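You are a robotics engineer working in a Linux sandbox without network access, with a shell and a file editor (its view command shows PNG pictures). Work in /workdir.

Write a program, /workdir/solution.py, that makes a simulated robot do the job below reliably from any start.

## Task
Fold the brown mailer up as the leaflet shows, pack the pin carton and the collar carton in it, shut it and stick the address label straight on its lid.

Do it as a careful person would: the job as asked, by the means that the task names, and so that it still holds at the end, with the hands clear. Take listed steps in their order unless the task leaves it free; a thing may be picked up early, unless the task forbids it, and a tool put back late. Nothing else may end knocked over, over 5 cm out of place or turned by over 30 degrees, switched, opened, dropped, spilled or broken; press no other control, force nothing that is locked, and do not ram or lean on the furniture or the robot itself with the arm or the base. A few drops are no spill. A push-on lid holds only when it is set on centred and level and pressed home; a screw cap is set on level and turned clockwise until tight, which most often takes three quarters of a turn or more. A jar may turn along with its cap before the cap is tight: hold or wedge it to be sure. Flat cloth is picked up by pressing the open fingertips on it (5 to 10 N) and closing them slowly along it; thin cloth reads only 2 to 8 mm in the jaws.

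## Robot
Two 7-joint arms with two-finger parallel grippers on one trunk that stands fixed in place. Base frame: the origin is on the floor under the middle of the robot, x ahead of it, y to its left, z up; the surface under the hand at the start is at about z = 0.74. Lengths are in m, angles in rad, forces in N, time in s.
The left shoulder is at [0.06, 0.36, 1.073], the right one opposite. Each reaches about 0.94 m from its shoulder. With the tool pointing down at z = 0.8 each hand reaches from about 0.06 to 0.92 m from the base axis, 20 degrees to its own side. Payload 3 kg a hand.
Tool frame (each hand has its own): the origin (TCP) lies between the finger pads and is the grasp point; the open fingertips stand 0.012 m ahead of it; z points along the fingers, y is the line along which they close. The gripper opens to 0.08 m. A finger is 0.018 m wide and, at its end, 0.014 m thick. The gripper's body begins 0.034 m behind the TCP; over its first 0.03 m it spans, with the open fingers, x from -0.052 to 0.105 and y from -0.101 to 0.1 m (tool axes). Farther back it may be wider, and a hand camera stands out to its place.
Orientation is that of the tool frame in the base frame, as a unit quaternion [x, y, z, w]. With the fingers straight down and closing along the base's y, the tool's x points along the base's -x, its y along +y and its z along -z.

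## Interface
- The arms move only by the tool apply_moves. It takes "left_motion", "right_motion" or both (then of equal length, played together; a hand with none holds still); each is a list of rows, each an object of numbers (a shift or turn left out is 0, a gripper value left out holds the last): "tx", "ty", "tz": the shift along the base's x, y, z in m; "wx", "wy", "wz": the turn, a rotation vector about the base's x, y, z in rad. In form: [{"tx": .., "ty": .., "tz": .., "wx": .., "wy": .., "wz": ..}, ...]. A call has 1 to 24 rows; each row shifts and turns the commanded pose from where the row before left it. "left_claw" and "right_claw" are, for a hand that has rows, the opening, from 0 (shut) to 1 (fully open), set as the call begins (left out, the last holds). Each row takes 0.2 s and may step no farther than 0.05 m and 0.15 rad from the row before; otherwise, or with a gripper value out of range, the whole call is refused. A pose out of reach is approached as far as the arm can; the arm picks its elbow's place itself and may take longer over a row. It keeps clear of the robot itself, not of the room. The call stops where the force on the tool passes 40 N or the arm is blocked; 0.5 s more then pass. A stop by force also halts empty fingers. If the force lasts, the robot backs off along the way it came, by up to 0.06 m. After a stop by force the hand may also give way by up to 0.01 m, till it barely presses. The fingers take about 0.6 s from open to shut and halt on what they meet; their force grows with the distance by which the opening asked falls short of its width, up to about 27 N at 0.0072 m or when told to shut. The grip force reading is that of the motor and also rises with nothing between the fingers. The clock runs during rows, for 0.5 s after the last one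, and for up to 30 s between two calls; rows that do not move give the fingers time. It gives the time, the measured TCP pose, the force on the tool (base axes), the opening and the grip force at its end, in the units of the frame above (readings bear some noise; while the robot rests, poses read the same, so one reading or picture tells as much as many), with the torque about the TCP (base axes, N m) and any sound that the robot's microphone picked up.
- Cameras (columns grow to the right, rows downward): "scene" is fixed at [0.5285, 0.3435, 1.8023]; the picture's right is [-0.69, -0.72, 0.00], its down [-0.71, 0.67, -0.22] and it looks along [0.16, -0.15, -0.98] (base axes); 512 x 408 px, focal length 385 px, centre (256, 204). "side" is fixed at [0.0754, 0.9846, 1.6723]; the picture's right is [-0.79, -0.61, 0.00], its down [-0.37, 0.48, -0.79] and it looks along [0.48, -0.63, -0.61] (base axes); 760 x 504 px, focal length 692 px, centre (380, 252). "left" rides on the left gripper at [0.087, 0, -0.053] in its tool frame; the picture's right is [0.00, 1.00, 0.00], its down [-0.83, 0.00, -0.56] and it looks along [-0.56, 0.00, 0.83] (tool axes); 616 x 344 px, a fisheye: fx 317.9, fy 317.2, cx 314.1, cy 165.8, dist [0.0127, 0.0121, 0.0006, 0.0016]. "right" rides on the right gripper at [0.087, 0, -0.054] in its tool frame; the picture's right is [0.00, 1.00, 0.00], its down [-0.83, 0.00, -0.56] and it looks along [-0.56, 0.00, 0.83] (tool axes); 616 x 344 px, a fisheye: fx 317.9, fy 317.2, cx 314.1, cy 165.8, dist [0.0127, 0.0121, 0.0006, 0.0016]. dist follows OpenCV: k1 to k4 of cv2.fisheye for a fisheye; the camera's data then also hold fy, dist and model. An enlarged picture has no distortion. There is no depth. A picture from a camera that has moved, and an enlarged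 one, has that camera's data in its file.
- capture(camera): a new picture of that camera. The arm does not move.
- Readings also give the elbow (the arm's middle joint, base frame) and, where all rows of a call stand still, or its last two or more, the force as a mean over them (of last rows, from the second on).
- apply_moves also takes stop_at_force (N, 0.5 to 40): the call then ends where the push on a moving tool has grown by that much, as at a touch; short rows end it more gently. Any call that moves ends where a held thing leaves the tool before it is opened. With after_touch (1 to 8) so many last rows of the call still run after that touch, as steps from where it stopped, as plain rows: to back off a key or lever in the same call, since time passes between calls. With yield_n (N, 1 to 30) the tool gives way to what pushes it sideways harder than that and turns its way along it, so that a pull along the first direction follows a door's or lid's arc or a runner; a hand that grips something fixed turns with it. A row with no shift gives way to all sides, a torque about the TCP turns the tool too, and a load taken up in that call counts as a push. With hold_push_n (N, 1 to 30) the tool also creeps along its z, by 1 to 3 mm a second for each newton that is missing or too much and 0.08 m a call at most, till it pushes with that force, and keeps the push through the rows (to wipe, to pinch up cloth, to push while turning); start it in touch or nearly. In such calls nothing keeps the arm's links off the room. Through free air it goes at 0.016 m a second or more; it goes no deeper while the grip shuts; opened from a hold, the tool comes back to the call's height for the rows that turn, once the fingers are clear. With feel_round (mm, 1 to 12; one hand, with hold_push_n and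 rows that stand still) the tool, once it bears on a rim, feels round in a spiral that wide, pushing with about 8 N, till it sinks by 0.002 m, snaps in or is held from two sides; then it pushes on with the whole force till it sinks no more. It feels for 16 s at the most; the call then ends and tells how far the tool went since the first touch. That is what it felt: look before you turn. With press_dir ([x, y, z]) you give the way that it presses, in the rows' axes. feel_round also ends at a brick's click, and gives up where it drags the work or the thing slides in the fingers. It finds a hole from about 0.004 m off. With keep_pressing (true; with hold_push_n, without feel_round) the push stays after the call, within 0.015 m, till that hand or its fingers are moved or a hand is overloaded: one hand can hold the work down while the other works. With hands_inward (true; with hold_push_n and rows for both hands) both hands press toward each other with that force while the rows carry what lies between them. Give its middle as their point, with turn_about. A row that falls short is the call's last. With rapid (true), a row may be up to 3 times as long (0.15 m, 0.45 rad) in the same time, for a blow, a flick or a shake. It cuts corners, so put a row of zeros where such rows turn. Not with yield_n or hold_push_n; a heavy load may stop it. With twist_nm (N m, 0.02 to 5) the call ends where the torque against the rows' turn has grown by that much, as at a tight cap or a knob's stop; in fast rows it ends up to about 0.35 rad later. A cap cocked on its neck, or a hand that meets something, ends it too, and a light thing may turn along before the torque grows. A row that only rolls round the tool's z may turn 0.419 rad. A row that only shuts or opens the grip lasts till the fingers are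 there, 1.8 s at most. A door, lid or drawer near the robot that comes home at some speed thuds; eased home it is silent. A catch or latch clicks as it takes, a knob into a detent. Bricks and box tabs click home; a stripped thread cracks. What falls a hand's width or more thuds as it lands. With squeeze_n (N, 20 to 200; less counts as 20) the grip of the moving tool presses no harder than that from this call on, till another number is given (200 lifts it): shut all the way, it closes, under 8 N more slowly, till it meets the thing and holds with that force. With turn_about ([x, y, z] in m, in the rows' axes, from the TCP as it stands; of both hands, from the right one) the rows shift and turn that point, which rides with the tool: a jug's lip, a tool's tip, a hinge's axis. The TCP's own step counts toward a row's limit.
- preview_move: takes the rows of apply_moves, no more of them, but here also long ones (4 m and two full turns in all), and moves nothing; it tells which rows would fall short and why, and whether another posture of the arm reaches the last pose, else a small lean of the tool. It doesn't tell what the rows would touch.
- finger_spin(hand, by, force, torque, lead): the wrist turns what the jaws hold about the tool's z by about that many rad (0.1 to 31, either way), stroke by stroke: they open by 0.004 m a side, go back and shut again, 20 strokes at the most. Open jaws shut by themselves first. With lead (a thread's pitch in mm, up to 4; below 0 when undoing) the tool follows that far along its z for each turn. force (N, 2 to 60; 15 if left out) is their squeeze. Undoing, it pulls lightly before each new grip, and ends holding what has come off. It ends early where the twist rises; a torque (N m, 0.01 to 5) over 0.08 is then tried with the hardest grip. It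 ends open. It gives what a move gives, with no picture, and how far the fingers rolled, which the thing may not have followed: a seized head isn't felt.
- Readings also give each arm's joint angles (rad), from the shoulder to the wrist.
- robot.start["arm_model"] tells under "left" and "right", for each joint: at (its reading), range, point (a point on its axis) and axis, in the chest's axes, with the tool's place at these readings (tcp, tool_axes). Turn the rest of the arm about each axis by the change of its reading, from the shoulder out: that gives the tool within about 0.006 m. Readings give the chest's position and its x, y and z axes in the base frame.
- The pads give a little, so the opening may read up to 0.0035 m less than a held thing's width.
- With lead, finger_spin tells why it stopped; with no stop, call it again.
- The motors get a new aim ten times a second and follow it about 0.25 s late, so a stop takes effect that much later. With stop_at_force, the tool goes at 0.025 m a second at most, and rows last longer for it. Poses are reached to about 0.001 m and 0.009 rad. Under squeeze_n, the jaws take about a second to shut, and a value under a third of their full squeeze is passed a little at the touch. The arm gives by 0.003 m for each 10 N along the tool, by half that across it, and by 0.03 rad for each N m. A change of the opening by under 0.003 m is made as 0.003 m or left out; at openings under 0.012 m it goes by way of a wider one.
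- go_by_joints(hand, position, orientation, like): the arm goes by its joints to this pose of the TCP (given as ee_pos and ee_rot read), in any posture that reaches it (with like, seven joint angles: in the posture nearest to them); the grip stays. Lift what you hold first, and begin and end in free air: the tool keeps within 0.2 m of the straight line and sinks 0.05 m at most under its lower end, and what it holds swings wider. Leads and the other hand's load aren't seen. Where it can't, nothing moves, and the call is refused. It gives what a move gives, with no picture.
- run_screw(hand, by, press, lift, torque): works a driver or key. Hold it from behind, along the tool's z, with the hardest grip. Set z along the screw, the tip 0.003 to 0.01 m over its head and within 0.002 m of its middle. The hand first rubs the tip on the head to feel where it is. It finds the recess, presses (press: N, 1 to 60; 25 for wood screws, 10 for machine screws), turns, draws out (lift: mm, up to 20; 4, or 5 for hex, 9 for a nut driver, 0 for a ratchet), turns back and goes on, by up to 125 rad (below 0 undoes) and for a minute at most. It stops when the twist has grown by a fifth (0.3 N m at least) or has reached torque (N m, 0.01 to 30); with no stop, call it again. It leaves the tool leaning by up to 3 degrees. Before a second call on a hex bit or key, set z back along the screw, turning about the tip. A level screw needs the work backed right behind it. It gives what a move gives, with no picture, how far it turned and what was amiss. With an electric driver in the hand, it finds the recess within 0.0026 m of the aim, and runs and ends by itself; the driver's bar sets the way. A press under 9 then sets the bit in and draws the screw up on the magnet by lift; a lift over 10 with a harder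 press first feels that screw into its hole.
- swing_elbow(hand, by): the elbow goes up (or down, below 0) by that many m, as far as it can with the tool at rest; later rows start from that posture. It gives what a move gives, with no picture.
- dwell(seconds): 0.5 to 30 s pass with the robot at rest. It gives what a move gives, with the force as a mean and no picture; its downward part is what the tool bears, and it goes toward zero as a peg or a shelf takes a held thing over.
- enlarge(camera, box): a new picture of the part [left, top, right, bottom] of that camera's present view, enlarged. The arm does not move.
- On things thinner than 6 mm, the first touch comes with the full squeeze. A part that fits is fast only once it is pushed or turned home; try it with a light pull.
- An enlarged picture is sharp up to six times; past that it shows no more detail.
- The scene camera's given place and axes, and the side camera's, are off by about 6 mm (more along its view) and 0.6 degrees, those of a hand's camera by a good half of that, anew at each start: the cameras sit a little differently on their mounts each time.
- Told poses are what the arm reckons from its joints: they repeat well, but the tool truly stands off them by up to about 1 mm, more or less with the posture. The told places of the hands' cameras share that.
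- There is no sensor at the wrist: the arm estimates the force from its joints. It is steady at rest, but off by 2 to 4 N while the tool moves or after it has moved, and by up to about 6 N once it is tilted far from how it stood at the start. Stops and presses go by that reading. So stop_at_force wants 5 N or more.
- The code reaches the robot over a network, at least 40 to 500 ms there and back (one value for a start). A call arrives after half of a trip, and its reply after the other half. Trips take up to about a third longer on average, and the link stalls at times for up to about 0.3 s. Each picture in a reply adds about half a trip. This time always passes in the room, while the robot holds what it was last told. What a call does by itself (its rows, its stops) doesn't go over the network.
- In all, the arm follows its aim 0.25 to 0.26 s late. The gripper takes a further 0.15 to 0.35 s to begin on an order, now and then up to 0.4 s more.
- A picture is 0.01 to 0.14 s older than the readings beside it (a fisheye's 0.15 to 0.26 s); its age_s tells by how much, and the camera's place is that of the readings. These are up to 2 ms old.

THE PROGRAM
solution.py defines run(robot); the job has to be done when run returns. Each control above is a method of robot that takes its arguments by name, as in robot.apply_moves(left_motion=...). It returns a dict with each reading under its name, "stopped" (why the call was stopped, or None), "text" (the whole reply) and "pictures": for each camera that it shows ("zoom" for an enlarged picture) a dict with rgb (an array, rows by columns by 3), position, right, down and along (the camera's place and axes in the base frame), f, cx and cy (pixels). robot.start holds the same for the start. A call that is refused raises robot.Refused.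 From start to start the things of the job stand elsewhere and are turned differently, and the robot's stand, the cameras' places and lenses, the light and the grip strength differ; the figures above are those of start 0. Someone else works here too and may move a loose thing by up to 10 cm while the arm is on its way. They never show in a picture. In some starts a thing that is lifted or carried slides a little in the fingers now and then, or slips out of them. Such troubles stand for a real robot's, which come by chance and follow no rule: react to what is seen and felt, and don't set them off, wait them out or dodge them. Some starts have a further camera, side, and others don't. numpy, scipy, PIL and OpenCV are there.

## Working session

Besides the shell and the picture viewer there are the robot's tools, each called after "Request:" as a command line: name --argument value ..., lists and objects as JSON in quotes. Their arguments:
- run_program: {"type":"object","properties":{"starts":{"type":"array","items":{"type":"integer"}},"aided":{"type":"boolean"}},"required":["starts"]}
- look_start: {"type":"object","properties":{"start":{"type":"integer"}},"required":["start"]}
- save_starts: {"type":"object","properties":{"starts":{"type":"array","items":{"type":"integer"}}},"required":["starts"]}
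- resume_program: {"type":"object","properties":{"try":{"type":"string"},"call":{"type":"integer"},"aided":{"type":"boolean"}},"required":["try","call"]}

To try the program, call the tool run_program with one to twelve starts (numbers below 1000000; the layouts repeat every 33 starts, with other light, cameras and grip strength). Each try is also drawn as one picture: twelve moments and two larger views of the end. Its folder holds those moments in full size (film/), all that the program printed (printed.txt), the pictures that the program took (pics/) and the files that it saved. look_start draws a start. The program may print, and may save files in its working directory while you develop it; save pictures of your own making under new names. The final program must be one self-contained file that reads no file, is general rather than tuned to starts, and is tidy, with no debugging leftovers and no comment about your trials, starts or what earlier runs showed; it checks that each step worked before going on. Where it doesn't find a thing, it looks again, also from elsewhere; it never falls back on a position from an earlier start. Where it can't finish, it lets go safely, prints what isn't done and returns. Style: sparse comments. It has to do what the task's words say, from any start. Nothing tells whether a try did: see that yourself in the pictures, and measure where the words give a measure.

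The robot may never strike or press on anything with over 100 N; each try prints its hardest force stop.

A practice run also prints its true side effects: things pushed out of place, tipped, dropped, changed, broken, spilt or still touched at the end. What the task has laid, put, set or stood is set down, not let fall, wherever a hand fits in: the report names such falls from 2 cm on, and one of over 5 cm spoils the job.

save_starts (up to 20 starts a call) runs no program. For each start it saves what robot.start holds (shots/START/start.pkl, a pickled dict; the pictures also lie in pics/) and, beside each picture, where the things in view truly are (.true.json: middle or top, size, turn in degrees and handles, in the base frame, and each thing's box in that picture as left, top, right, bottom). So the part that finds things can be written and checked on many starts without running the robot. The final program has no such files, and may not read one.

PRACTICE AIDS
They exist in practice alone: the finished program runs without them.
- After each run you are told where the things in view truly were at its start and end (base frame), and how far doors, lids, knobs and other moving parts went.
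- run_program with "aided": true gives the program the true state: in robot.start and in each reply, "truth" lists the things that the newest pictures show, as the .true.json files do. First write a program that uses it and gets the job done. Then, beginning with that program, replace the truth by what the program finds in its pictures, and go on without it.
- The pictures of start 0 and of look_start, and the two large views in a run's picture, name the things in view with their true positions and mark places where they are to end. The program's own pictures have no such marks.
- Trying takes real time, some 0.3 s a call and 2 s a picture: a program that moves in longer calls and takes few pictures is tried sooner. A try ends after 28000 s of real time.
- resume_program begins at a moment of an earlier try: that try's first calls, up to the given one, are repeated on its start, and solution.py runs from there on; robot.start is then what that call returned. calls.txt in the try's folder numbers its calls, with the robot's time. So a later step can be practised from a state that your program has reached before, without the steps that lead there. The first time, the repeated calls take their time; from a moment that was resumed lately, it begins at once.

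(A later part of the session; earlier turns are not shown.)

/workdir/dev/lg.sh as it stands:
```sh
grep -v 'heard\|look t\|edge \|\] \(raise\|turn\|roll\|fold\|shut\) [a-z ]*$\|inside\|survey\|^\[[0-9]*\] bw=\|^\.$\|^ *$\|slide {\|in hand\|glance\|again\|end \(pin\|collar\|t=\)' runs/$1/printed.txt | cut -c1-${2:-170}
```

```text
truly, at the end (base frame, m): brown mailer middle [0.559, 0.137, 0.741], turned -90.0 degrees; pin carton middle [0.478, 0.575, 0.75], turned 0.0 degrees; brown mailer inside top [0.563, 0.137, 0.743], turned -90.0 degrees; collar carton middle [0.616, 0.576, 0.749], turned 0.0 degrees; address label middle [0.609, -0.272, 0.815], turned -98.0 degrees; brown mailer left lid wing middle [0.637, 0.238, 0.851], turned to 0.1 degrees (shut 90.0, open 0.0); brown mailer right lid wing middle [0.639, 0.038, 0.851], turned to 0.0 degrees (shut 90.0, open 0.0); brown mailer right inner wall middle [0.561, -0.051, 0.749], turned to 12.7 degrees (shut 90.0, open 0.0); brown mailer left inner wall middle [0.558, 0.326, 0.742], turned to 0.2 degrees (shut 90.0, open 0.0); label feeder middle [0.653, -0.278, 0.777], turned -98.0 degrees; brown mailer left wall top middle [0.558, 0.292, 0.742], turned to -0.0 degrees (shut 90.0, open 0.0); brown mailer right wall top middle [0.561, -0.018, 0.742], turned to 0.9 degrees (shut 90.0, open 0.0); brown mailer left front ear middle [0.528, 0.223, 0.773], turned to 86.6 degrees (shut 90.0, open 0.0); brown mailer right front ear middle [0.53, 0.051, 0.773], turned to 87.3 degrees (shut 90.0, open 0.0); brown mailer tuck flap middle [0.645, 0.138, 0.927], turned to 20.8 degrees (shut 90.0, open 0.0); brown mailer left back ear middle [0.596, 0.224, 0.776], turned to 85.5 degrees (shut 90.0, open 0.0)
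truly, parts that move: brown mailer left back ear turns from 90 (shut) to 0 (open) degrees: 0 at the start, -24.4 to 149.5 on the way, 85.5 at the end; brown mailer left inner wall turns from 90 (shut) to 0 (open) degrees: -0 at the start, -0 to 0.3 on the way, 0.2 at the end; brown mailer left lid wing turns from 90 (shut) to 0 (open) degrees: 0 at the start, 0 to 0.2 on the way, 0.1 at the end; brown mailer left wall top turns from 90 (shut) to 0 (open) degrees: -0 at the start, -0 to 1.2 on the way, -0 at the end; brown mailer right inner wall turns from 90 (shut) to 0 (open) degrees: -0 at the start, -0 to 29.9 on the way, 12.7 at the end; brown mailer left outer wall turns from 90 (shut) to 0 (open) degrees: -0 at the start, -1.3 to 0.4 on the way, 0.3 at the end; brown mailer right wall top turns from 90 (shut) to 0 (open) degrees: -0 at the start, -0.9 to 13.1 on the way, 0.9 at the end; brown mailer right outer wall turns from 90 (shut) to 0 (open) degrees: -0 at the start, -0.1 to 6.7 on the way, 0 at the end

start 18: the program ran to its end; ended at 1577 s after 741 calls; force stops 0; side effects: none; picture: runs/063_start18/film.png
truly, at the start (base frame, m): brown mailer middle [0.581, -0.004, 0.741], turned -91.0 degrees; pin carton middle [0.771, 0.396, 0.75], turned -111.0 degrees; brown mailer inside top [0.585, -0.004, 0.743], turned -91.0 degrees; collar carton middle [0.664, 0.344, 0.749], turned -103.0 degrees; address label middle [0.662, -0.328, 0.815], turned -76.0 degrees; brown mailer right inner wall middle [0.578, -0.193, 0.741], turned to -0.0 degrees (shut 90.0, open 0.0); brown mailer right wall top middle [0.579, -0.159, 0.741], turned to -0.0 degrees (shut 90.0, open 0.0); brown mailer right outer wall middle [0.579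, -0.124, 0.741], turned to -0.0 degrees (shut 90.0, open 0.0); brown mailer right front ear middle [0.498, -0.11, 0.741], turned to -0.0 degrees (shut 90.0, open 0.0); brown mailer left inner wall middle [0.584, 0.185, 0.741], turned to -0.0 degrees (shut 90.0, open 0.0); brown mailer right back ear middle [0.661, -0.113, 0.741], turned to 0.0 degrees (shut 90.0, open 0.0); brown mailer left front ear middle [0.501, 0.105, 0.741], turned to -0.0 degrees (shut 90.0, open 0.0); brown mailer left wall top middle [0.584, 0.151, 0.741], turned to -0.0 degrees (shut 90.0, open 0.0); label feeder middle [0.705, -0.317, 0.777], turned -76.0 degrees; brown mailer left outer wall middle [0.583, 0.116, 0.741], turned to -0.0 degrees (shut 90.0, open 0.0); brown mailer front wall middle [0.499, -0.003, 0.741], turned to -0.0 degrees (shut 90.0, open 0.0)
truly, at the end (base frame, m): brown mailer middle [0.57, 0.049, 0.741], turned -88.0 degrees; pin carton middle [0.575, 0.076, 0.753], turned 1.0 degrees; brown mailer inside top [0.574, 0.049, 0.743], turned -88.0 degrees; collar carton middle [0.57, 0.02, 0.752], turned 2.0 degrees; address label middle [0.571, 0.031, 0.804], turned -88.0 degrees
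truly, parts that move: brown mailer right inner wall turns from 90 (shut) to 0 (open) degrees: -0 at the start, -0 to 112.7 on the way, 90.1 at the end; brown mailer right wall top turns from 90 (shut) to 0 (open) degrees: -0 at the start, -0.9 to 93.4 on the way, 89.3 at the end; brown mailer right outer wall turns from 90 (shut) to 0 (open) degrees: -0 at the start, -0.1 to 90.4 on the way, 89.6 at the end; brown mailer right front ear turns from 90 (shut) to 0 (open) degrees: -0 at the start, -27.9 to 149.4 on the way, 89.4 at the end; brown mailer left inner wall turns from 90 (shut) to 0 (open) degrees: -0 at the start, -0 to 110.5 on the way, 88.8 at the end; brown mailer right back ear turns from 90 (shut) to 0 (open) degrees: 0 at the start, -23.4 to 147.9 on the way, 89.5 at the end; brown mailer left front ear turns from 90 (shut) to 0 (open) degrees: -0 at the start, -27.9 to 152.1 on the way, 89.4 at the end; brown mailer left wall top turns from 90 (shut) to 0 (open) degrees: -0 at the start, -0.5 to 97.9 on the way, 90.5 at the end

start 19: the program ran to its end; ended at 1577 s after 700 calls; force stops 2, the hardest at 40 N; side effects: none; picture: runs/063_start19/film.png
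truly, at the start (base frame, m): brown mailer middle [0.569, 0.086, 0.741], turned 167.0 degrees; pin carton middle [0.495, 0.419, 0.75], turned -113.0 degrees; brown mailer inside top [0.568, 0.082, 0.743], turned 167.0 degrees; collar carton middle [0.642, 0.264, 0.749], turned 175.0 degrees; address label middle [0.665, -0.298, 0.815], turned -72.0 degrees; brown mailer right lid wing middle [0.435, -0.053, 0.741], turned to 0.0 degrees (shut 90.0, open 0.0); brown mailer lid middle [0.533, -0.075, 0.741], turned to -0.0 degrees (shut 90.0, open 0.0); brown mailer tuck flap middle [0.516, -0.151, 0.741], turned to -0.0 degrees (shut 90.0, open 0.0); brown mailer back wall middle [0.551, 0.004, 0.741], turned to -0.0 degrees (shut 90.0, open 0.0); brown mailer right back ear middle [0.446, 0.03, 0.741], turned to 0.0 degrees (shut 90.0, open 0.0); brown mailer left lid wing middle [0.63, -0.097, 0.741], turned to 0.0 degrees (shut 90.0, open 0.0); brown mailer right outer wall middle [0.452, 0.112, 0.741], turned to -0.0 degrees (shut 90.0, open 0.0); brown mailer left back ear middle [0.656, -0.018, 0.741], turned to 0.0 degrees (shut 90.0, open 0.0); brown mailer right wall top middle [0.418, 0.12, 0.741], turned to -0.0 degrees (shut 90.0, open 0.0); brown mailer right inner wall middle [0.385, 0.127, 0.741], turned to -0.0 degrees (shut 90.0, open 0.0); brown mailer left outer wall middle [0.686, 0.059, 0.741], turned to -0.0 degrees (shut 90.0, open 0.0)
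truly, at the end (base frame, m): brown mailer middle [0.55, 0.081, 0.741], turned -90.0 degrees; pin carton middle [0.554, 0.11, 0.753], turned 0.0 degrees; brown mailer inside top [0.554, 0.081, 0.743], turned -90.0 degrees; collar carton middle [0.553, 0.053, 0.752], turned -180.0 degrees; address label middle [0.55, 0.066, 0.804], turned -90.0 degrees
truly, parts that move: brown mailer right lid wing turns from 90 (shut) to 0 (open) degrees: 0 at the start, 0 to 160.5 on the way, 91.7 at the end; brown mailer lid turns from 90 (shut) to 0 (open) degrees: -0 at the start, -2.9 to 91.5 on the way, 91.5 at the end; brown mailer tuck flap turns from 90 (shut) to 0 (open) degrees: -0 at the start, -0 to 114.1 on the way, 88.1 at the end; brown mailer back wall turns from 90 (shut) to 0 (open) degrees: -0 at the start, -0 to 146.7 on the way, 91.2 at the end; brown mailer right back ear turns from 90 (shut) to 0 (open) degrees: 0 at the start, -24 to 150.9 on the way, 89.5 at the end; brown mailer left lid wing turns from 90 (shut) to 0 (open) degrees: 0 at the start, 0 to 159.3 on the way, 92.9 at the end; brown mailer right outer wall turns from 90 (shut) to 0 (open) degrees: -0 at the start, -0.1 to 90.4 on the way, 89.6 at the end; brown mailer left back ear turns from 90 (shut) to 0 (open) degrees: 0 at the start, -24 to 149 on the way, 89.5 at the end

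start 21: the program ran to its end; ended at 1702 s after 701 calls; force stops 0; side effects: none; picture: runs/063_start21/film.png
truly, at the start (base frame, m): brown mailer middle [0.561, 0.055, 0.741], turned -104.0 degrees; pin carton middle [0.636, 0.404, 0.75], turned -104.0 degrees; brown mailer inside top [0.565, 0.054, 0.743], turned -104.0 degrees; collar carton middle [0.757, 0.262, 0.749], turned 137.0 degrees; address label middle [0.643, -0.321, 0.815], turned -81.0 degrees; brown mailer right back ear middle [0.615, -0.069, 0.741], turned to 0.0 degrees (shut 90.0, open 0.0); brown mailer right wall top middle [0.524, -0.095, 0.741], turned to -0.0 degrees (shut 90.0, open 0.0); brown mailer right inner wall middle [0.516, -0.128, 0.741], turned to -0.0 degrees (shut 90.0, open 0.0); brown mailer right outer wall middle [0.533, -0.061, 0.741], turned to -0.0 degrees (shut 90.0, open 0.0); brown mailer right lid wing middle [0.697, -0.081, 0.741], turned to 0.0 degrees (shut 90.0, open 0.0); brown mailer back wall middle [0.642, 0.035, 0.741], turned to -0.0 degrees (shut 90.0, open 0.0); brown mailer right front ear middle [0.456, -0.03, 0.741], turned to -0.0 degrees (shut 90.0, open 0.0); label feeder middle [0.688, -0.314, 0.777], turned -81.0 degrees; brown mailer lid middle [0.721, 0.016, 0.741], turned to -0.0 degrees (shut 90.0, open 0.0); brown mailer left inner wall middle [0.606, 0.239, 0.741], turned to -0.0 degrees (shut 90.0, open 0.0); brown mailer left wall top middle [0.598, 0.206, 0.741], turned to -0.0 degrees (shut 90.0, open 0.0)
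truly, at the end (base frame, m): brown mailer middle [0.527, 0.049, 0.741], turned -91.0 degrees; pin carton middle [0.531, 0.074, 0.753], turned -1.0 degrees; brown mailer inside top [0.531, 0.049, 0.743], turned -91.0 degrees; collar carton middle [0.529, 0.022, 0.752], turned 179.0 degrees; address label middle [0.526, 0.031, 0.804], turned -90.0 degrees
truly, parts that move: brown mailer right back ear turns from 90 (shut) to 0 (open) degrees: 0 at the start, -26.5 to 151.6 on the way, 89.5 at the end; brown mailer right wall top turns from 90 (shut) to 0 (open) degrees: -0 at the start, -0.1 to 98.1 on the way, 89.9 at the end; brown mailer right inner wall turns from 90 (shut) to 0 (open) degrees: -0 at the start, -0 to 111.1 on the way, 89.5 at the end; brown mailer right outer wall turns from 90 (shut) to 0 (open) degrees: -0 at the start, -0.1 to 90.4 on the way, 89.6 at the end; brown mailer right lid wing turns from 90 (shut) to 0 (open) degrees: 0 at the start, 0 to 156.9 on the way, 89.6 at the end; brown mailer back wall turns from 90 (shut) to 0 (open) degrees: -0 at the start, -0.1 to 147.6 on the way, 91.2 at the end; brown mailer right front ear turns from 90 (shut) to 0 (open) degrees: -0 at the start, -36.9 to 150.4 on the way, 89.4 at the end; brown mailer lid turns from 90 (shut) to 0 (open) degrees: -0 at the start, -1.3 to 91.5 on the way, 91.5 at the end

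start 23: the program ran to its end; ended at 1184 s after 539 calls; force stops 0; side effects: none; picture: runs/063_start23/film.png
truly, at the start (base frame, m): brown mailer middle [0.517, -0.037, 0.741], turned -132.0 degrees; pin carton middle [0.448, 0.312, 0.75], turned -155.0 degrees; brown mailer inside top [0.52, -0.04, 0.743], turned -132.0 degrees; collar carton middle [0.462, 0.183, 0.749], turned 148.0 degrees; address label middle [0.637, -0.361, 0.815], turned -115.0 degrees; brown mailer right lid wing middle [0.572, -0.221, 0.741], turned to 0.0 degrees (shut 90.0, open 0.0); brown mailer lid middle [0.639, -0.147, 0.741], turned to -0.0 degrees (shut 90.0, open 0.0); brown mailer right back ear middle [0.506, -0.172, 0.741], turned to 0.0 degrees (shut 90.0, open 0.0); brown mailer tuck flap middle [0.697, -0.199, 0.741], turned to -0.0 degrees (shut 90.0, open 0.0); brown mailer back wall middle [0.579, -0.093, 0.741], turned to -0.0 degrees (shut 90.0, open 0.0); label feeder middle [0.678, -0.38, 0.777], turned -115.0 degrees; brown mailer left front ear middle [0.528, 0.097, 0.741], turned to -0.0 degrees (shut 90.0, open 0.0); brown mailer left lid wing middle [0.706, -0.072, 0.741], turned to 0.0 degrees (shut 90.0, open 0.0); brown mailer right outer wall middle [0.437, -0.127, 0.741], turned to -0.0 degrees (shut 90.0, open 0.0); brown mailer left inner wall middle [0.643, 0.103, 0.741], turned to -0.0 degrees (shut 90.0, open 0.0); brown mailer right wall top middle [0.413, -0.153, 0.741], turned to -0.0 degrees (shut 90.0, open 0.0)
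truly, at the end (base frame, m): brown mailer middle [0.565, 0.017, 0.741], turned -88.0 degrees; pin carton middle [0.566, 0.043, 0.753], turned -179.0 degrees; brown mailer inside top [0.569, 0.017, 0.743], turned -88.0 degrees; collar carton middle [0.569, -0.011, 0.752], turned -178.0 degrees; address label middle [0.637, -0.361, 0.815], turned -115.0 degrees; brown mailer left lid wing middle [0.609, 0.119, 0.854], turned to 0.1 degrees (shut 90.0, open 0.0); brown mailer right lid wing middle [0.592, -0.058, 0.852], turned to 92.6 degrees (shut 90.0, open 0.0); brown mailer right wall top middle [0.568, -0.068, 0.804], turned to 91.2 degrees (shut 90.0, open 0.0); brown mailer left wall top middle [0.562, 0.102, 0.804], turned to 91.3 degrees (shut 90.0, open 0.0); brown mailer tuck flap middle [0.598, 0.018, 0.93], turned to 16.4 degrees (shut 90.0, open 0.0); label feeder middle [0.678, -0.38, 0.777], turned -115.0 degrees; brown mailer right front ear middle [0.539, -0.069, 0.772], turned to 89.4 degrees (shut 90.0, open 0.0); brown mailer left front ear middle [0.533, 0.101, 0.772], turned to 89.4 degrees (shut 90.0, open 0.0); brown mailer right outer wall middle [0.568, -0.071, 0.773], turned to 89.6 degrees (shut 90.0, open 0.0); brown mailer left outer wall middle [0.561, 0.106, 0.773], turned to 89.6 degrees (shut 90.0, open 0.0); brown mailer right inner wall middle [0.568, -0.064, 0.774], turned to 88.1 degrees (shut 90.0, open 0.0)
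truly, parts that move: brown mailer right lid wing turns from 90 (shut) to 0 (open) degrees: 0 at the start, 0 to 158 on the way, 92.6 at the end; brown mailer lid turns from 90 (shut) to 0 (open) degrees: -0 at the start, -0 to 15.4 on the way, 6.1 at the end; brown mailer right back ear turns from 90 (shut) to 0 (open) degrees: 0 at the start, -24 to 150 on the way, 89.4 at the end; brown mailer tuck flap turns from 90 (shut) to 0 (open) degrees: -0 at the start, -0 to 48.2 on the way, 16.4 at the end; brown mailer back wall turns from 90 (shut) to 0 (open) degrees: -0 at the start, -0 to 146.7 on the way, 89.2 at the end; brown mailer left front ear turns from 90 (shut) to 0 (open) degrees: -0 at the start, -51.1 to 150.7 on the way, 89.4 at the end; brown mailer left lid wing turns from 90 (shut) to 0 (open) degrees: 0 at the start, 0 to 0.1 on the way, 0.1 at the end; brown mailer right outer wall turns from 90 (shut) to 0 (open) degrees: -0 at the start, -0.1 to 90.4 on the way, 89.6 at the end

start 25: the program ran to its end; ended at 1535 s after 633 calls; force stops 0; side effects: none; picture: runs/063_start25/film.png
truly, at the start (base frame, m): brown mailer middle [0.534, -0.007, 0.741], turned -75.0 degrees; pin carton middle [0.581, 0.3, 0.75], turned 58.0 degrees; brown mailer inside top [0.538, -0.006, 0.743], turned -75.0 degrees; collar carton middle [0.48, 0.336, 0.749], turned -125.0 degrees; address label middle [0.731, -0.239, 0.815], turned -102.0 degrees; brown mailer right front ear middle [0.484, -0.132, 0.741], turned to -0.0 degrees (shut 90.0, open 0.0); brown mailer right wall top middle [0.575, -0.156, 0.741], turned to -0.0 degrees (shut 90.0, open 0.0); brown mailer right inner wall middle [0.584, -0.189, 0.741], turned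 to -0.0 degrees (shut 90.0, open 0.0); brown mailer right outer wall middle [0.566, -0.122, 0.741], turned to -0.0 degrees (shut 90.0, open 0.0); brown mailer right back ear middle [0.641, -0.089, 0.741], turned to 0.0 degrees (shut 90.0, open 0.0); brown mailer front wall middle [0.454, -0.029, 0.741], turned to 0.0 degrees (shut 90.0, open 0.0); brown mailer left inner wall middle [0.484, 0.175, 0.741], turned to -0.0 degrees (shut 90.0, open 0.0); brown mailer left lid wing middle [0.666, 0.133, 0.741], turned to 0.0 degrees (shut 90.0, open 0.0); brown mailer left back ear middle [0.584, 0.119, 0.741], turned to 0.0 degrees (shut 90.0, open 0.0); brown mailer left wall top middle [0.493, 0.143, 0.741], turned to -0.0 degrees (shut 90.0, open 0.0); brown mailer back wall middle [0.614, 0.015, 0.741], turned to -0.0 degrees (shut 90.0, open 0.0)
truly, at the end (base frame, m): brown mailer middle [0.515, 0.011, 0.741], turned -89.0 degrees; pin carton middle [0.521, 0.037, 0.753], turned -179.0 degrees; brown mailer inside top [0.519, 0.011, 0.743], turned -89.0 degrees; collar carton middle [0.522, -0.017, 0.752], turned 1.0 degrees; address label middle [0.516, -0.006, 0.804], turned -88.0 degrees
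truly, parts that move: brown mailer right front ear turns from 90 (shut) to 0 (open) degrees: -0 at the start, -42.2 to 151.5 on the way, 89.4 at the end; brown mailer right wall top turns from 90 (shut) to 0 (open) degrees: -0 at the start, -0.4 to 98.1 on the way, 90.5 at the end; brown mailer right inner wall turns from 90 (shut) to 0 (open) degrees: -0 at the start, -0 to 111.3 on the way, 88.9 at the end; brown mailer right outer wall turns from 90 (shut) to 0 (open) degrees: -0 at the start, -0.1 to 90.4 on the way, 89.6 at the end; brown mailer right back ear turns from 90 (shut) to 0 (open) degrees: 0 at the start, -24.9 to 151 on the way, 89.5 at the end; brown mailer front wall turns from 90 (shut) to 0 (open) degrees: 0 at the start, 0 to 150.7 on the way, 89.2 at the end; brown mailer left inner wall turns from 90 (shut) to 0 (open) degrees: -0 at the start, -0 to 110 on the way, 87.9 at the end; brown mailer left lid wing turns from 90 (shut) to 0 (open) degrees: 0 at the start, 0 to 161.9 on the way, 91.4 at the end
```

```bash
cd /workdir; for s in 7 12 23 19; do echo "== $s"; bash dev/lg.sh 063_start$s; done; grep -h "slid?\|lid at" runs/063_*/printed.txt | cut -c1-60 | paste - - - 
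```

```text
== 7
[32] set the collar carton aside: the fingers met the collar carton's top
[112]   STOPPED ['touch_down'] stopped in row 8 (right hand): the force on the tool passed its limit at 40 N (the readings are from after the
Stopped: couldn't raise a side wall. Not done: fold the mailer up, pack the cartons, shut the mailer, stick the label on.
[470] end address label [382.  77.  75.] yaw -14.0 tilt 0
== 12
[280] raise a side wall: the right hand was stopped
[307] raise a side wall: the right hand was stopped
[334] raise a side wall: the right hand was stopped
[361] raise a side wall: the right hand was stopped
Stopped: couldn't raise a side wall. Not done: fold the mailer up, pack the cartons, shut the mailer, stick the label on.
[374] end address label [409.  50.  75.] yaw -8.0 tilt 0
== 23
[117]   REFUSED go_by_joints left [0.41, 0.39, 1.06] it found no way there; nothing moved
[374]   STOPPED ['seat_tab'] stopped in row 4 (left hand): the held thing left the tool; the commanded pose is now the measured one
[411] slid? 0.96 0 0
[442] slid? 0.92 0 0
[444]   > ['pack_carton'] the left wrist leant on something, up to 5 N
[482]   REFUSED go_by_joints right [0.48, -0.28, 1.06] it found no way there; nothing moved
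[493] fold a wing in: the fingers met the wall's top
[505] fold a wing in: the fingers met the wall's top
[517] fold a wing in: the fingers met the wall's top
[529] fold a wing in: the fingers met the wall's top
Stopped: couldn't fold a wing in. Not done: shut the mailer, stick the label on.
[539] end address label [380.  59.  75.] yaw -27.0 tilt 0
== 19
[70]   STOPPED ['set_down'] stopped in row 4 (left hand): the held thing left the tool; the commanded pose is now the measured one
[70] set the collar carton aside: the left hand was stopped
[143]   STOPPED ['touch_down'] stopped in row 9 (left hand): the force on the tool passed its limit at 40 N (the readings are from after the 
[339]   STOPPED ['touch_down'] stopped in row 9 (right hand): the force on the tool passed its limit at 40 N (the readings are from after the
[382]   STOPPED ['seat_tab'] stopped in row 4 (right hand): the held thing left the tool; the commanded pose is now the measured one
[487] slid? 0.97 0 0
[489]   > ['pack_carton'] the left wrist leant on something, up to 4 N
[525] slid? 0.92 0 0
[629] lid at 63.0 [-3.9  2.6 10.5]
[643] label [ 665.1 -297.   -72.5] err [ 0.1  1.  -0.5] grip ('right', -30, 0)
[697] label on lid [16.2  0.5 -0.5]
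[700] end address label [15. -0. 64.] yaw 0.0 tilt 3
[576] slid? 0.96 0 0	[607] slid? 0.94 0 0	[711] lid at 62.6 [-3.8  0.8 10. ]
[503] slid? 0.99 0 0	[534] slid? 0.90 0 0	[638] lid at 62.6 [-0.4  0.1  9.1]
[426] slid? 0.96 0 0	[457] slid? 0.95 0 0	[562] lid at 62.6 [-2.4  1.7 10.1]
[534] slid? 0.97 0 0	[565] slid? 0.89 0 0	[670] lid at 62.5 [0.9 3.7 9.1]
[487] slid? 0.97 0 0	[525] slid? 0.92 0 0	[629] lid at 63.0 [-3.9  2.6 10.5]
[495] slid? 0.97 0 0	[526] slid? 0.90 0 0	[630] lid at 62.9 [-3.7  1.9 10.8]
[411] slid? 0.96 0 0	[442] slid? 0.92 0 0	[426] slid? 0.96 0 0
[457] slid? 0.88 0 0	[562] lid at 63.1 [ 0.   0.2 11.2]	[458] slid? 0.96 0 0
[489] slid? 0.93 0 0	[593] lid at 62.6 [-3.2  3.2  8.8]	[533] slid? 0.97 0 0
[571] slid? 0.91 0 0	[676] lid at 63.1 [-2.9  2.6 10.8]	
```

```bash
cd /workdir; for s in 0 5 14 15 27 18 21 25; do echo "== $s"; bash dev/lg.sh 063_start$s 130 | grep -v "slid?\|lid at"; done
```

```text
== 0
[725] label [ 631.3 -193.3  -96.8] err [ 0.3 -0.3  0.2] grip ('right', 0, 0)
[779] label on lid [15.9  1.3 -0.2]
[782] end address label [16. -0. 64.] yaw 0.0 tilt 3
== 5
[362] raise a side wall: the right hand was stopped
[427]   STOPPED ['seat_tab'] stopped in row 4 (right hand): the held thing left the tool; the commanded pose is now the measured o
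[489]   STOPPED ['seat_tab'] stopped in row 4 (left hand): the held thing left the tool; the commanded pose is now the measured on
[667]   STOPPED ['shut_lid'] stopped in row 14 (left hand): the held thing left the tool; the commanded pose is now the measured o
[690] label [ 620.7 -197.6 -123.8] err [-0.3  1.4  0.2] grip ('right', 0, 0)
[744] label on lid [19.   0.6 -1. ]
[747] end address label [18. -1. 64.] yaw -1.0 tilt 3
== 14
[52]   STOPPED ['set_down'] stopped in row 14 (left hand): the held thing left the tool; the commanded pose is now the measured on
[52] set the collar carton aside: the left hand was stopped
[479]   STOPPED ['pack_carton'] stopped in row 11 (left hand): the held thing left the tool; the commanded pose is now the measure
[479] pack the pin carton: the left hand was stopped
[505]   > ['pack_carton'] the left wrist leant on something, up to 6 N
[652] label [ 633.8 -189.8  -94.8] err [-0.2  0.2  0.2] grip ('right', 0, 0)
[706] label on lid [16.6  1.4  0.5]
[709] end address label [18.  1. 64.] yaw 1.0 tilt 3
== 15
[307]   STOPPED ['seat_tab'] stopped in row 4 (right hand): the held thing left the tool; the commanded pose is now the measured o
[369]   STOPPED ['seat_tab'] stopped in row 4 (left hand): the held thing left the tool; the commanded pose is now the measured on
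[401] pack the pin carton: the fingers met the pin carton's top
[553]   STOPPED ['shut_lid'] stopped in row 12 (left hand): the held thing left the tool; the commanded pose is now the measured o
[576] label [ 632.6 -238.6  -76.1] err [-0.4  0.4 -0.1] grip ('left', 0, 1)
[631] label on lid [17.3  2.3 -0.2]
[634] end address label [17.  2. 64.] yaw -1.0 tilt 3
== 27
[363] raise a side wall: the left hand was stopped
[460]   > ['pack_carton'] the left wrist leant on something, up to 4 N
[607] label [ 636.5 -386.5 -101.2] err [-0.5  0.5 -0.2] grip ('right', -15, 0)
[661] label on lid [15.6  1.9  0.1]
[664] end address label [16.  1. 64.] yaw 0.0 tilt 3
== 18
[373] raise a side wall: the right hand was stopped
[585]    unmoved [   0. 3038.]
[614]    unmoved [   0. 1435.]
[642]    unmoved [   0. 3125.]
[661]   STOPPED ['shut_lid'] stopped in row 14 (left hand): the held thing left the tool; the commanded pose is now the measured o
[684] label [ 662.2 -328.6  -76. ] err [ 0.2 -0.6  0. ] grip ('right', -30, 0)
[738] label on lid [16.8  1.5  0.5]
[741] end address label [18.  0. 64.] yaw 0.0 tilt 3
== 21
[235]   > ['fold_ear'] left hand out of reach, approached as far as the arm can: row 14 (row 14: the arm would meet the other arm;
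[235] turn the ears in: the left hand was stopped
[265]   > ['fold_ear'] left hand out of reach, approached as far as the arm can: row 14 (row 14: the arm would meet the other arm;
[265] turn the ears in: the left hand was stopped
[399] raise a side wall: the left hand was stopped
[457]   STOPPED ['seat_tab'] stopped in row 2 (left hand): the held thing left the tool; the commanded pose is now the measured on
[644] label [ 642.8 -320.   -81.1] err [-0.2  1.  -0.1] grip ('right', -30, 0)
[698] label on lid [17.8  0.5  0.9]
[701] end address label [18. -1. 64.] yaw 1.0 tilt 3
== 25
[553]   STOPPED ['shut_lid'] stopped in row 14 (left hand): the held thing left the tool; the commanded pose is now the measured o
[576] label [ 730.2 -238.7 -101.6] err [-0.8  0.3  0.4] grip ('right', 0, 0)
[630] label on lid [16.1  1.   0.6]
[633] end address label [17.  1. 64.] yaw 1.0 tilt 3
```

```bash
cd /workdir; tail -32 runs/063_start7/printed.txt | cut -c1-230 | head -26; echo; grep -A30 "^\[4[0-9][0-9]\] .*wing" runs/063_start23/printed.txt | cut -c1-200 | head -16; grep -h "edge " runs/063_start12/printed.txt | cut -c1-200
```

```text
[210]   look t=437 at [560.   3. -90.] err [0.1 1.3 0.3] misfit [0] bw=78 fw=88 lbe=-8 lfe=-21 lid=5 rbe=-8 rfe=-21 tf=21
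[242] turn the ears in
[250]   look t=531 at [560.   3. -89.] err [ 0.1  1.3 -0.5] misfit [0, 500, 154, 655] bw=75 fw=88 lbe=-8 lfe=-21 lid=4 rbe=86 rfe=88 tf=21
[282] turn the ears in
[290]   look t=628 at [560.   3. -90.] err [1.1 1.3 0.2] misfit [0, 412, 206, 630] bw=77 fw=88 lbe=85 lfe=87 lid=4 rbe=86 rfe=88 tf=21
[303]   edge 1.4 [  0 -17   0] [ 0  2 20] | [ -3 -16  10] [ 0  3 19]
[310] raise a side wall
[318]   look t=698 at [561.   5. -90.] err [0.6 1.8 0.2] misfit [6, 6346, 4399, 1292, 7146] bw=76 fw=88 lbe=85 lfe=87 lid=4 rbe=86 rfe=88 riw=15 row=48 tf=21
[347]   > ['seat_tab'] heard: click
[349] roll a side wall in
[357]   look t=787 at [567.   4. -87.] err [0.7 0.4 0.1] misfit [0, 3895, 33518] bw=88 fw=88 lbe=85 lfe=70 lid=4 rbe=89 rfe=89 riw=87 row=90 rwt=92 tf=20
[370]   edge 0.2 [ 1  9 -1] [-2 -2 19] | [-1  9  5] [-2 -3 20]
[377] raise a side wall
[385]   look t=861 at [567.   3. -87.] err [0.2 0.5 0.3] misfit [6717, 0, 185, 2428, 180] bw=88 fw=90 lbe=85 lfe=70 liw=8 lwt=5 lid=4 rbe=89 rfe=89 riw=88 row=90 rwt=92 tf=20
[398]   edge 0.2 [2 6 0] [-2 -1 21] | [0 2 0] [-2 -2 20]
[405] raise a side wall
[413]   look t=941 at [568.   3. -86.] err [ 0.6  0.2 -0.4] misfit [6689, 0, 101, 2365, 0] bw=89 fw=90 lbe=85 lfe=71 liw=8 lwt=6 lid=4 rbe=89 rfe=89 riw=88 row=90 rwt=92 tf=20
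[426]   edge 0.1 [0 5 1] [-3 -2 22] | [ 3  2 -1] [-3 -2 19]
[433] raise a side wall
[441]   look t=1020 at [568.   3. -86.] err [0.5 0.8 0. ] misfit [6252, 0, 57, 2337, 0] bw=89 fw=90 lbe=85 lfe=71 liw=8 lwt=6 lid=4 rbe=89 rfe=89 riw=88 row=90 rwt=92 tf=19
[454]   edge 0.3 [2 6 1] [-1 -1 19] | [2 2 0] [-1 -1 19]
[461] raise a side wall
[469]   look t=1096 at [569.   3. -86.] err [0.5 0.6 0.4] misfit [6235, 0, 31, 2341, 0] bw=89 fw=90 lbe=85 lfe=72 liw=8 lwt=7 lid=4 rbe=89 rfe=89 riw=88 row=90 rwt=91 tf=19
Stopped: couldn't raise a side wall. Not done: fold the mailer up, pack the cartons, shut the mailer, stick the label on.
[470] end address label [382.  77.  75.] yaw -14.0 tilt 0
[470] end pin carton [-557.  135.   10.] yaw -94.0 tilt 0

[478] fold a wing in
[482]   REFUSED go_by_joints right [0.48, -0.28, 1.06] it found no way there; nothing moved
[490]   look t=1072 at [564.  17. -88.] err [-0.4 -0.2  0. ] misfit [0, 1562] bw=89 fw=89 lbe=89 lfe=89 liw=88 low=90 lwt=92 lid=3 rbe=89 rfe=89 riw=88 rlw=92 row=90 rwt=92 tf=16
[493] fold a wing in: the fingers met the wall's top
[495] fold a wing in
[502]   look t=1099 at [564.  17. -88.] err [-0.3 -0.5 -0. ] misfit [1303, 0] bw=89 fw=89 lbe=89 lfe=89 liw=88 low=90 lwt=92 lid=6 rbe=89 rfe=89 riw=88 rlw=93 row=90 rwt=92 tf=16
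[505] fold a wing in: the fingers met the wall's top
[507] fold a wing in
[514]   look t=1126 at [564.  17. -88.] err [-0.2 -0.4  0.1] misfit [1306, 0] bw=89 fw=90 lbe=89 lfe=89 liw=88 low=90 lwt=92 lid=6 rbe=89 rfe=89 riw=88 rlw=93 row=90 rwt=92 tf=16
[517] fold a wing in: the fingers met the wall's top
[519] fold a wing in
[526]   look t=1152 at [564.  17. -88.] err [-1.1 -0.5  0.1] misfit [1287, 0] bw=89 fw=90 lbe=89 lfe=89 liw=88 low=90 lwt=92 lid=6 rbe=89 rfe=89 riw=88 rlw=93 row=90 rwt=91 tf=16
[529] fold a wing in: the fingers met the wall's top
[531] fold a wing in
[538]   look t=1179 at [564.  17. -88.] err [-0.8 -0.3  0.2] misfit [1303, 0] bw=89 fw=90 lbe=89 lfe=89 liw=88 low=90 lwt=91 lid=6 rbe=89 rfe=89 riw=88 rlw=93 row=90 rwt=91 tf=16
Stopped: couldn't fold a wing in. Not done: shut the mailer, stick the label on.
[25] survey t=30 blank [509.  76. -73.] err [ 1.1 -0.7  0. ] cartons [([ 1.9, -0.5, -2.9]), ([ 1.7, -1.2, -1. ])] edge 404.0 places [([582.,  70.]), ([560., 130.])] room 24 24
[117]   edge 1.5 [  1 -11   3] [-5  1 23] | [  0 -13   7] [-5  2 23]
[148]   edge 0.9 [ 4 12 -1] [-1 -6 30] | [ 4 12  6] [-1 -6 30]
[278]   edge 1.3 [ -1 -12   5] [-2  0 20] | [ -4 -12  10] [-2  1 20]
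[305]   edge 1.4 [-2 -6  2] [-1 -1 19] | [ 0 -3  2] [-1  0 20]
[332]   edge 1.3 [ 1 -6  3] [-2 -2 18] | [ 0 -2  1] [-1 -1 19]
[359]   edge 1.1 [-1 -8  3] [-3 -3 21] | [-1 -3  2] [-4  0 20]
```

View /workdir/runs/063_start7/film.png

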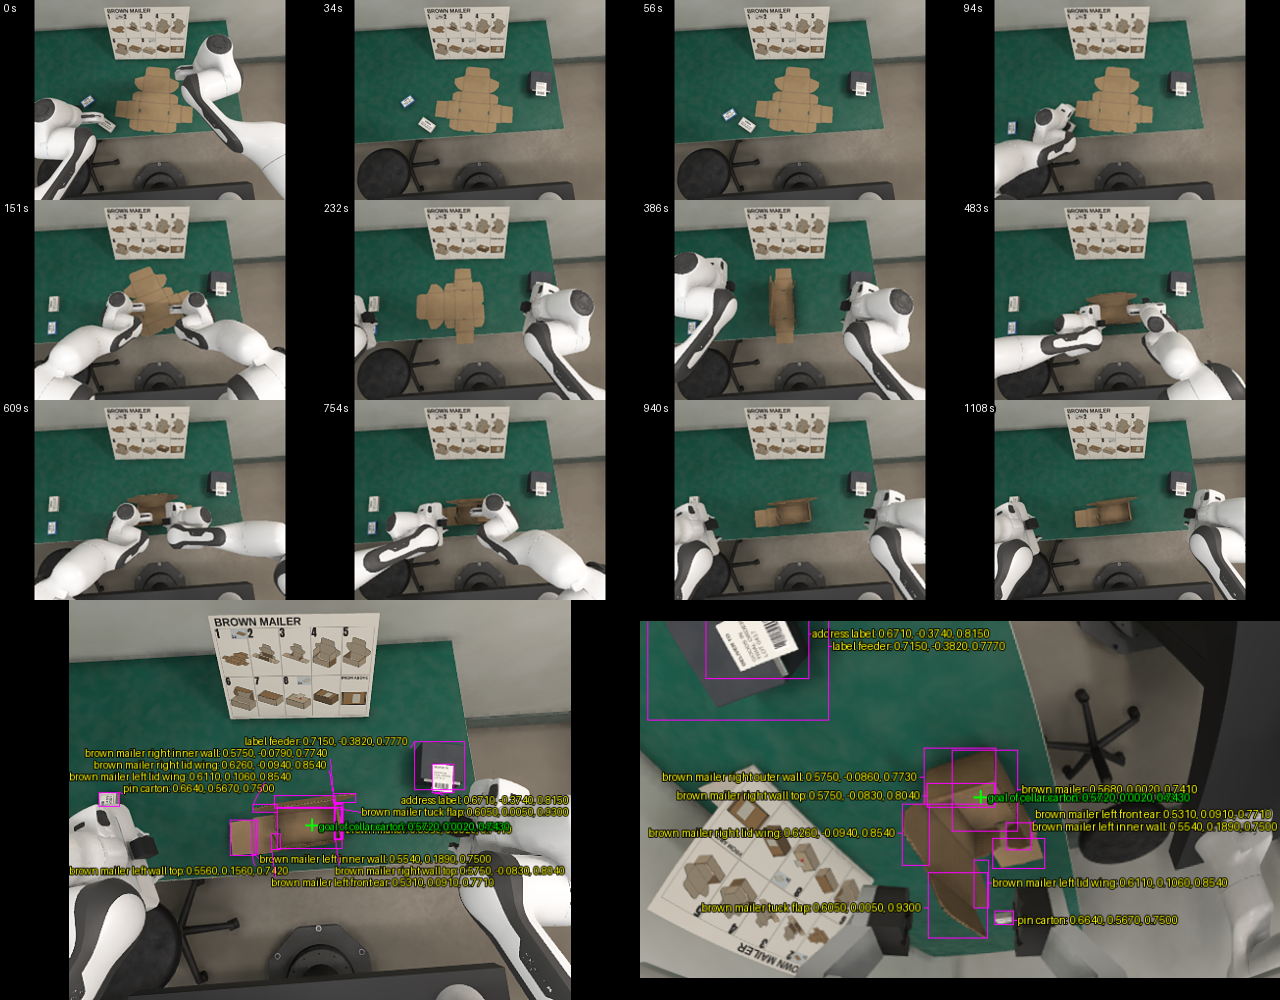

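```bash
cd /workdir; cat dev/mkres.py; cat dev/build.sh; grep -h "look t" runs/06[03]_*/printed.txt | grep "riw=8\|riw=9" | grep -v "liw\|low" | sed 's/.*\(lbe=[0-9]* lfe=[0-9]*\).*/\1/' | sort | uniq -c
```

```text
# usage: mkres.py try call 'code'  -> dev/x.py that restores the job state as of the last look before that call
import sys,pickle,numpy as np,base64,zlib
t,call,code=sys.argv[1],int(sys.argv[2]),sys.argv[3]
S=pickle.load(open(f'/workdir/runs/{t}/survey.pkl','rb')); L=[l for l in pickle.load(open(f'/workdir/runs/{t}/looks.pkl','rb')) if l['n']<=call+1]
S['table']['room']=S['table']['room'].astype(np.int16)
if L: S['look']={k:L[-1][k] for k in ('states','near','result') if k in L[-1]}
blob=base64.b64encode(zlib.compress(pickle.dumps(S))).decode()
open('/workdir/dev/x.py','w').write(f'''
def run(robot):
    import base64, zlib
    S = pickle.loads(zlib.decompress(base64.b64decode("{blob}")))
    job = Job(dbg_wrap(robot)); A = job.arms
    job.eyes.mounts[:] = S['mounts']; job.table = Table.__new__(Table); job.table.__dict__ = S['table']
    job.places = [frame_at(p) for p in S['places']]; job.cartons = {{n: frame_at(p) for n, p in S['cartons'].items()}}; job.box = frame_at(S['box'])
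    if 'look' in S:
        r = S['look'].get('result') or (S['look']['near'], S['look']['states'][0], S['look']['states'][0])
        job.box, job.folds = Mailer(*r[0], r[1] if isinstance(r[1], dict) else {{}}), r[2]
        if not isinstance(r[1], dict): job.box.pieces = r[1]
    job.misfit = 0; dbg_survey(job)
    try:
'''+''.join('        '+l+'\n' for l in code.split('\n'))+'''    except (Failed, Mishap) as e: print('FAILED', e)
    dbg_end(job)
''')
cd /workdir; cat src/a_motion.py src/b_model.py src/c_sight.py src/d_plan.py src/e_steps.py src/f_job.py src/dbg.py $1 > solution.py; python3 -m py_compile solution.py; python3 -m pyflakes solution.py 2>/dev/null | head
      1 lbe=83 lfe=87
      1 lbe=83 lfe=88
      3 lbe=84 lfe=87
      1 lbe=84 lfe=88
      1 lbe=85 lfe=70
      3 lbe=85 lfe=87
      1 lbe=85 lfe=89
      4 lbe=86 lfe=86
      3 lbe=86 lfe=87
      3 lbe=86 lfe=88
      1 lbe=87 lfe=88
```

```bash
cd /workdir; python3 dev/mkres.py 063_start7 318 'mv = A.move
def move(paths, **kw):
    r = mv(paths, **kw); rep(A, job.box, traceback.extract_stack()[-3].name + " " + ",".join(paths)); return r
A.move = move
lw = globals()["leave_wall"]
def lw2(*a):
    zoom(A, "scene", job.box.point([0,0,50]), 200, "before"); snap(A, "left", "left"); snap(A, "right", "right"); lw(*a)
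globals()["leave_wall"] = lw2
roll_side(A, job.box, 1, True, job.unmoved)'; bash dev/build.sh dev/x.py
```

```text
(no output)
```

Request:
resume_program --try "063_start7" --call 318 --aided true

```text
start 7: the program ran to its end; ended at 763 s after 37 calls; force stops 1, the hardest at 40 N; side effects: pk box flap is still touched; picture: runs/064_start7/film.png
truly, at the start (base frame, m): brown mailer middle [0.582, 0.001, 0.741], turned -99.0 degrees; pin carton middle [0.525, 0.266, 0.75], turned 53.0 degrees; brown mailer inside top [0.586, 0.0, 0.743], turned -99.0 degrees; collar carton middle [0.665, 0.375, 0.749], turned 124.0 degrees; address label middle [0.671, -0.374, 0.815], turned -100.0 degrees; brown mailer left inner wall middle [0.611, 0.188, 0.741], turned to -0.0 degrees (shut 90.0, open 0.0); brown mailer left wall top middle [0.606, 0.154, 0.741], turned to -0.0 degrees (shut 90.0, open 0.0); brown mailer right back ear middle [0.646, -0.118, 0.741], turned to 0.0 degrees (shut 90.0, open 0.0); brown mailer left front ear middle [0.518, 0.12, 0.741], turned to -0.0 degrees (shut 90.0, open 0.0); brown mailer right lid wing middle [0.729, -0.123, 0.741], turned to 0.0 degrees (shut 90.0, open 0.0); brown mailer right inner wall middle [0.553, -0.186, 0.741], turned to -0.0 degrees (shut 90.0, open 0.0); brown mailer right wall top middle [0.558, -0.152, 0.741], turned to -0.0 degrees (shut 90.0, open 0.0); brown mailer left outer wall middle [0.601, 0.12, 0.741], turned to -0.0 degrees (shut 90.0, open 0.0); brown mailer right outer wall middle [0.564, -0.118, 0.741], turned to -0.0 degrees (shut 90.0, open 0.0); label feeder middle [0.715, -0.382, 0.777], turned -100.0 degrees; brown mailer back wall middle [0.664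, -0.012, 0.741], turned to -0.0 degrees (shut 90.0, open 0.0)
truly, at the end (base frame, m): brown mailer middle [0.564, 0.005, 0.743], turned -88.0 degrees; pin carton middle [0.664, 0.567, 0.75], turned 180.0 degrees; brown mailer inside top [0.568, 0.005, 0.744], turned -88.0 degrees; collar carton middle [0.528, 0.568, 0.749], turned 180.0 degrees; address label middle [0.671, -0.374, 0.815], turned -100.0 degrees; brown mailer right lid wing middle [0.623, -0.093, 0.854], turned to 0.0 degrees (shut 90.0, open 0.0); brown mailer right wall top middle [0.569, -0.08, 0.806], turned to 90.0 degrees (shut 90.0, open 0.0); brown mailer right inner wall middle [0.568, -0.076, 0.775], turned to 89.4 degrees (shut 90.0, open 0.0); brown mailer right outer wall middle [0.568, -0.083, 0.775], turned to 89.5 degrees (shut 90.0, open 0.0); brown mailer right front ear middle [0.539, -0.081, 0.775], turned to 89.4 degrees (shut 90.0, open 0.0); brown mailer lid middle [0.62, 0.007, 0.854], turned to 4.0 degrees (shut 90.0, open 0.0); brown mailer tuck flap middle [0.61, 0.007, 0.93], turned to 19.4 degrees (shut 90.0, open 0.0); brown mailer right back ear middle [0.598, -0.079, 0.773], turned to 89.4 degrees (shut 90.0, open 0.0); brown mailer left lid wing middle [0.616, 0.107, 0.854], turned to -0.2 degrees (shut 90.0, open 0.0); brown mailer left front ear middle [0.532, 0.092, 0.775], turned to 83.2 degrees (shut 90.0, open 0.0); brown mailer front wall middle [0.513, 0.003, 0.776], turned to 88.5 degrees (shut 90.0, open 0.0)
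truly, parts that move: brown mailer left inner wall turns from 90 (shut) to 0 (open) degrees: -0 at the start, -0 to 0.2 on the way, 0.1 at the end; brown mailer left wall top turns from 90 (shut) to 0 (open) degrees: -0 at the start, -0 to 1.3 on the way, -0 at the end; brown mailer right back ear turns from 90 (shut) to 0 (open) degrees: 0 at the start, -22.1 to 148.7 on the way, 89.4 at the end; brown mailer left front ear turns from 90 (shut) to 0 (open) degrees: -0 at the start, -47.6 to 150.5 on the way, 83.2 at the end; brown mailer right lid wing turns from 90 (shut) to 0 (open) degrees: 0 at the start, 0 to 0 on the way, 0 at the end; brown mailer right inner wall turns from 90 (shut) to 0 (open) degrees: -0 at the start, -0 to 109.7 on the way, 89.4 at the end; brown mailer right wall top turns from 90 (shut) to 0 (open) degrees: -0 at the start, -0.5 to 95.5 on the way, 90 at the end; brown mailer left outer wall turns from 90 (shut) to 0 (open) degrees: -0 at the start, -1.3 to 0.3 on the way, 0.3 at the end
```

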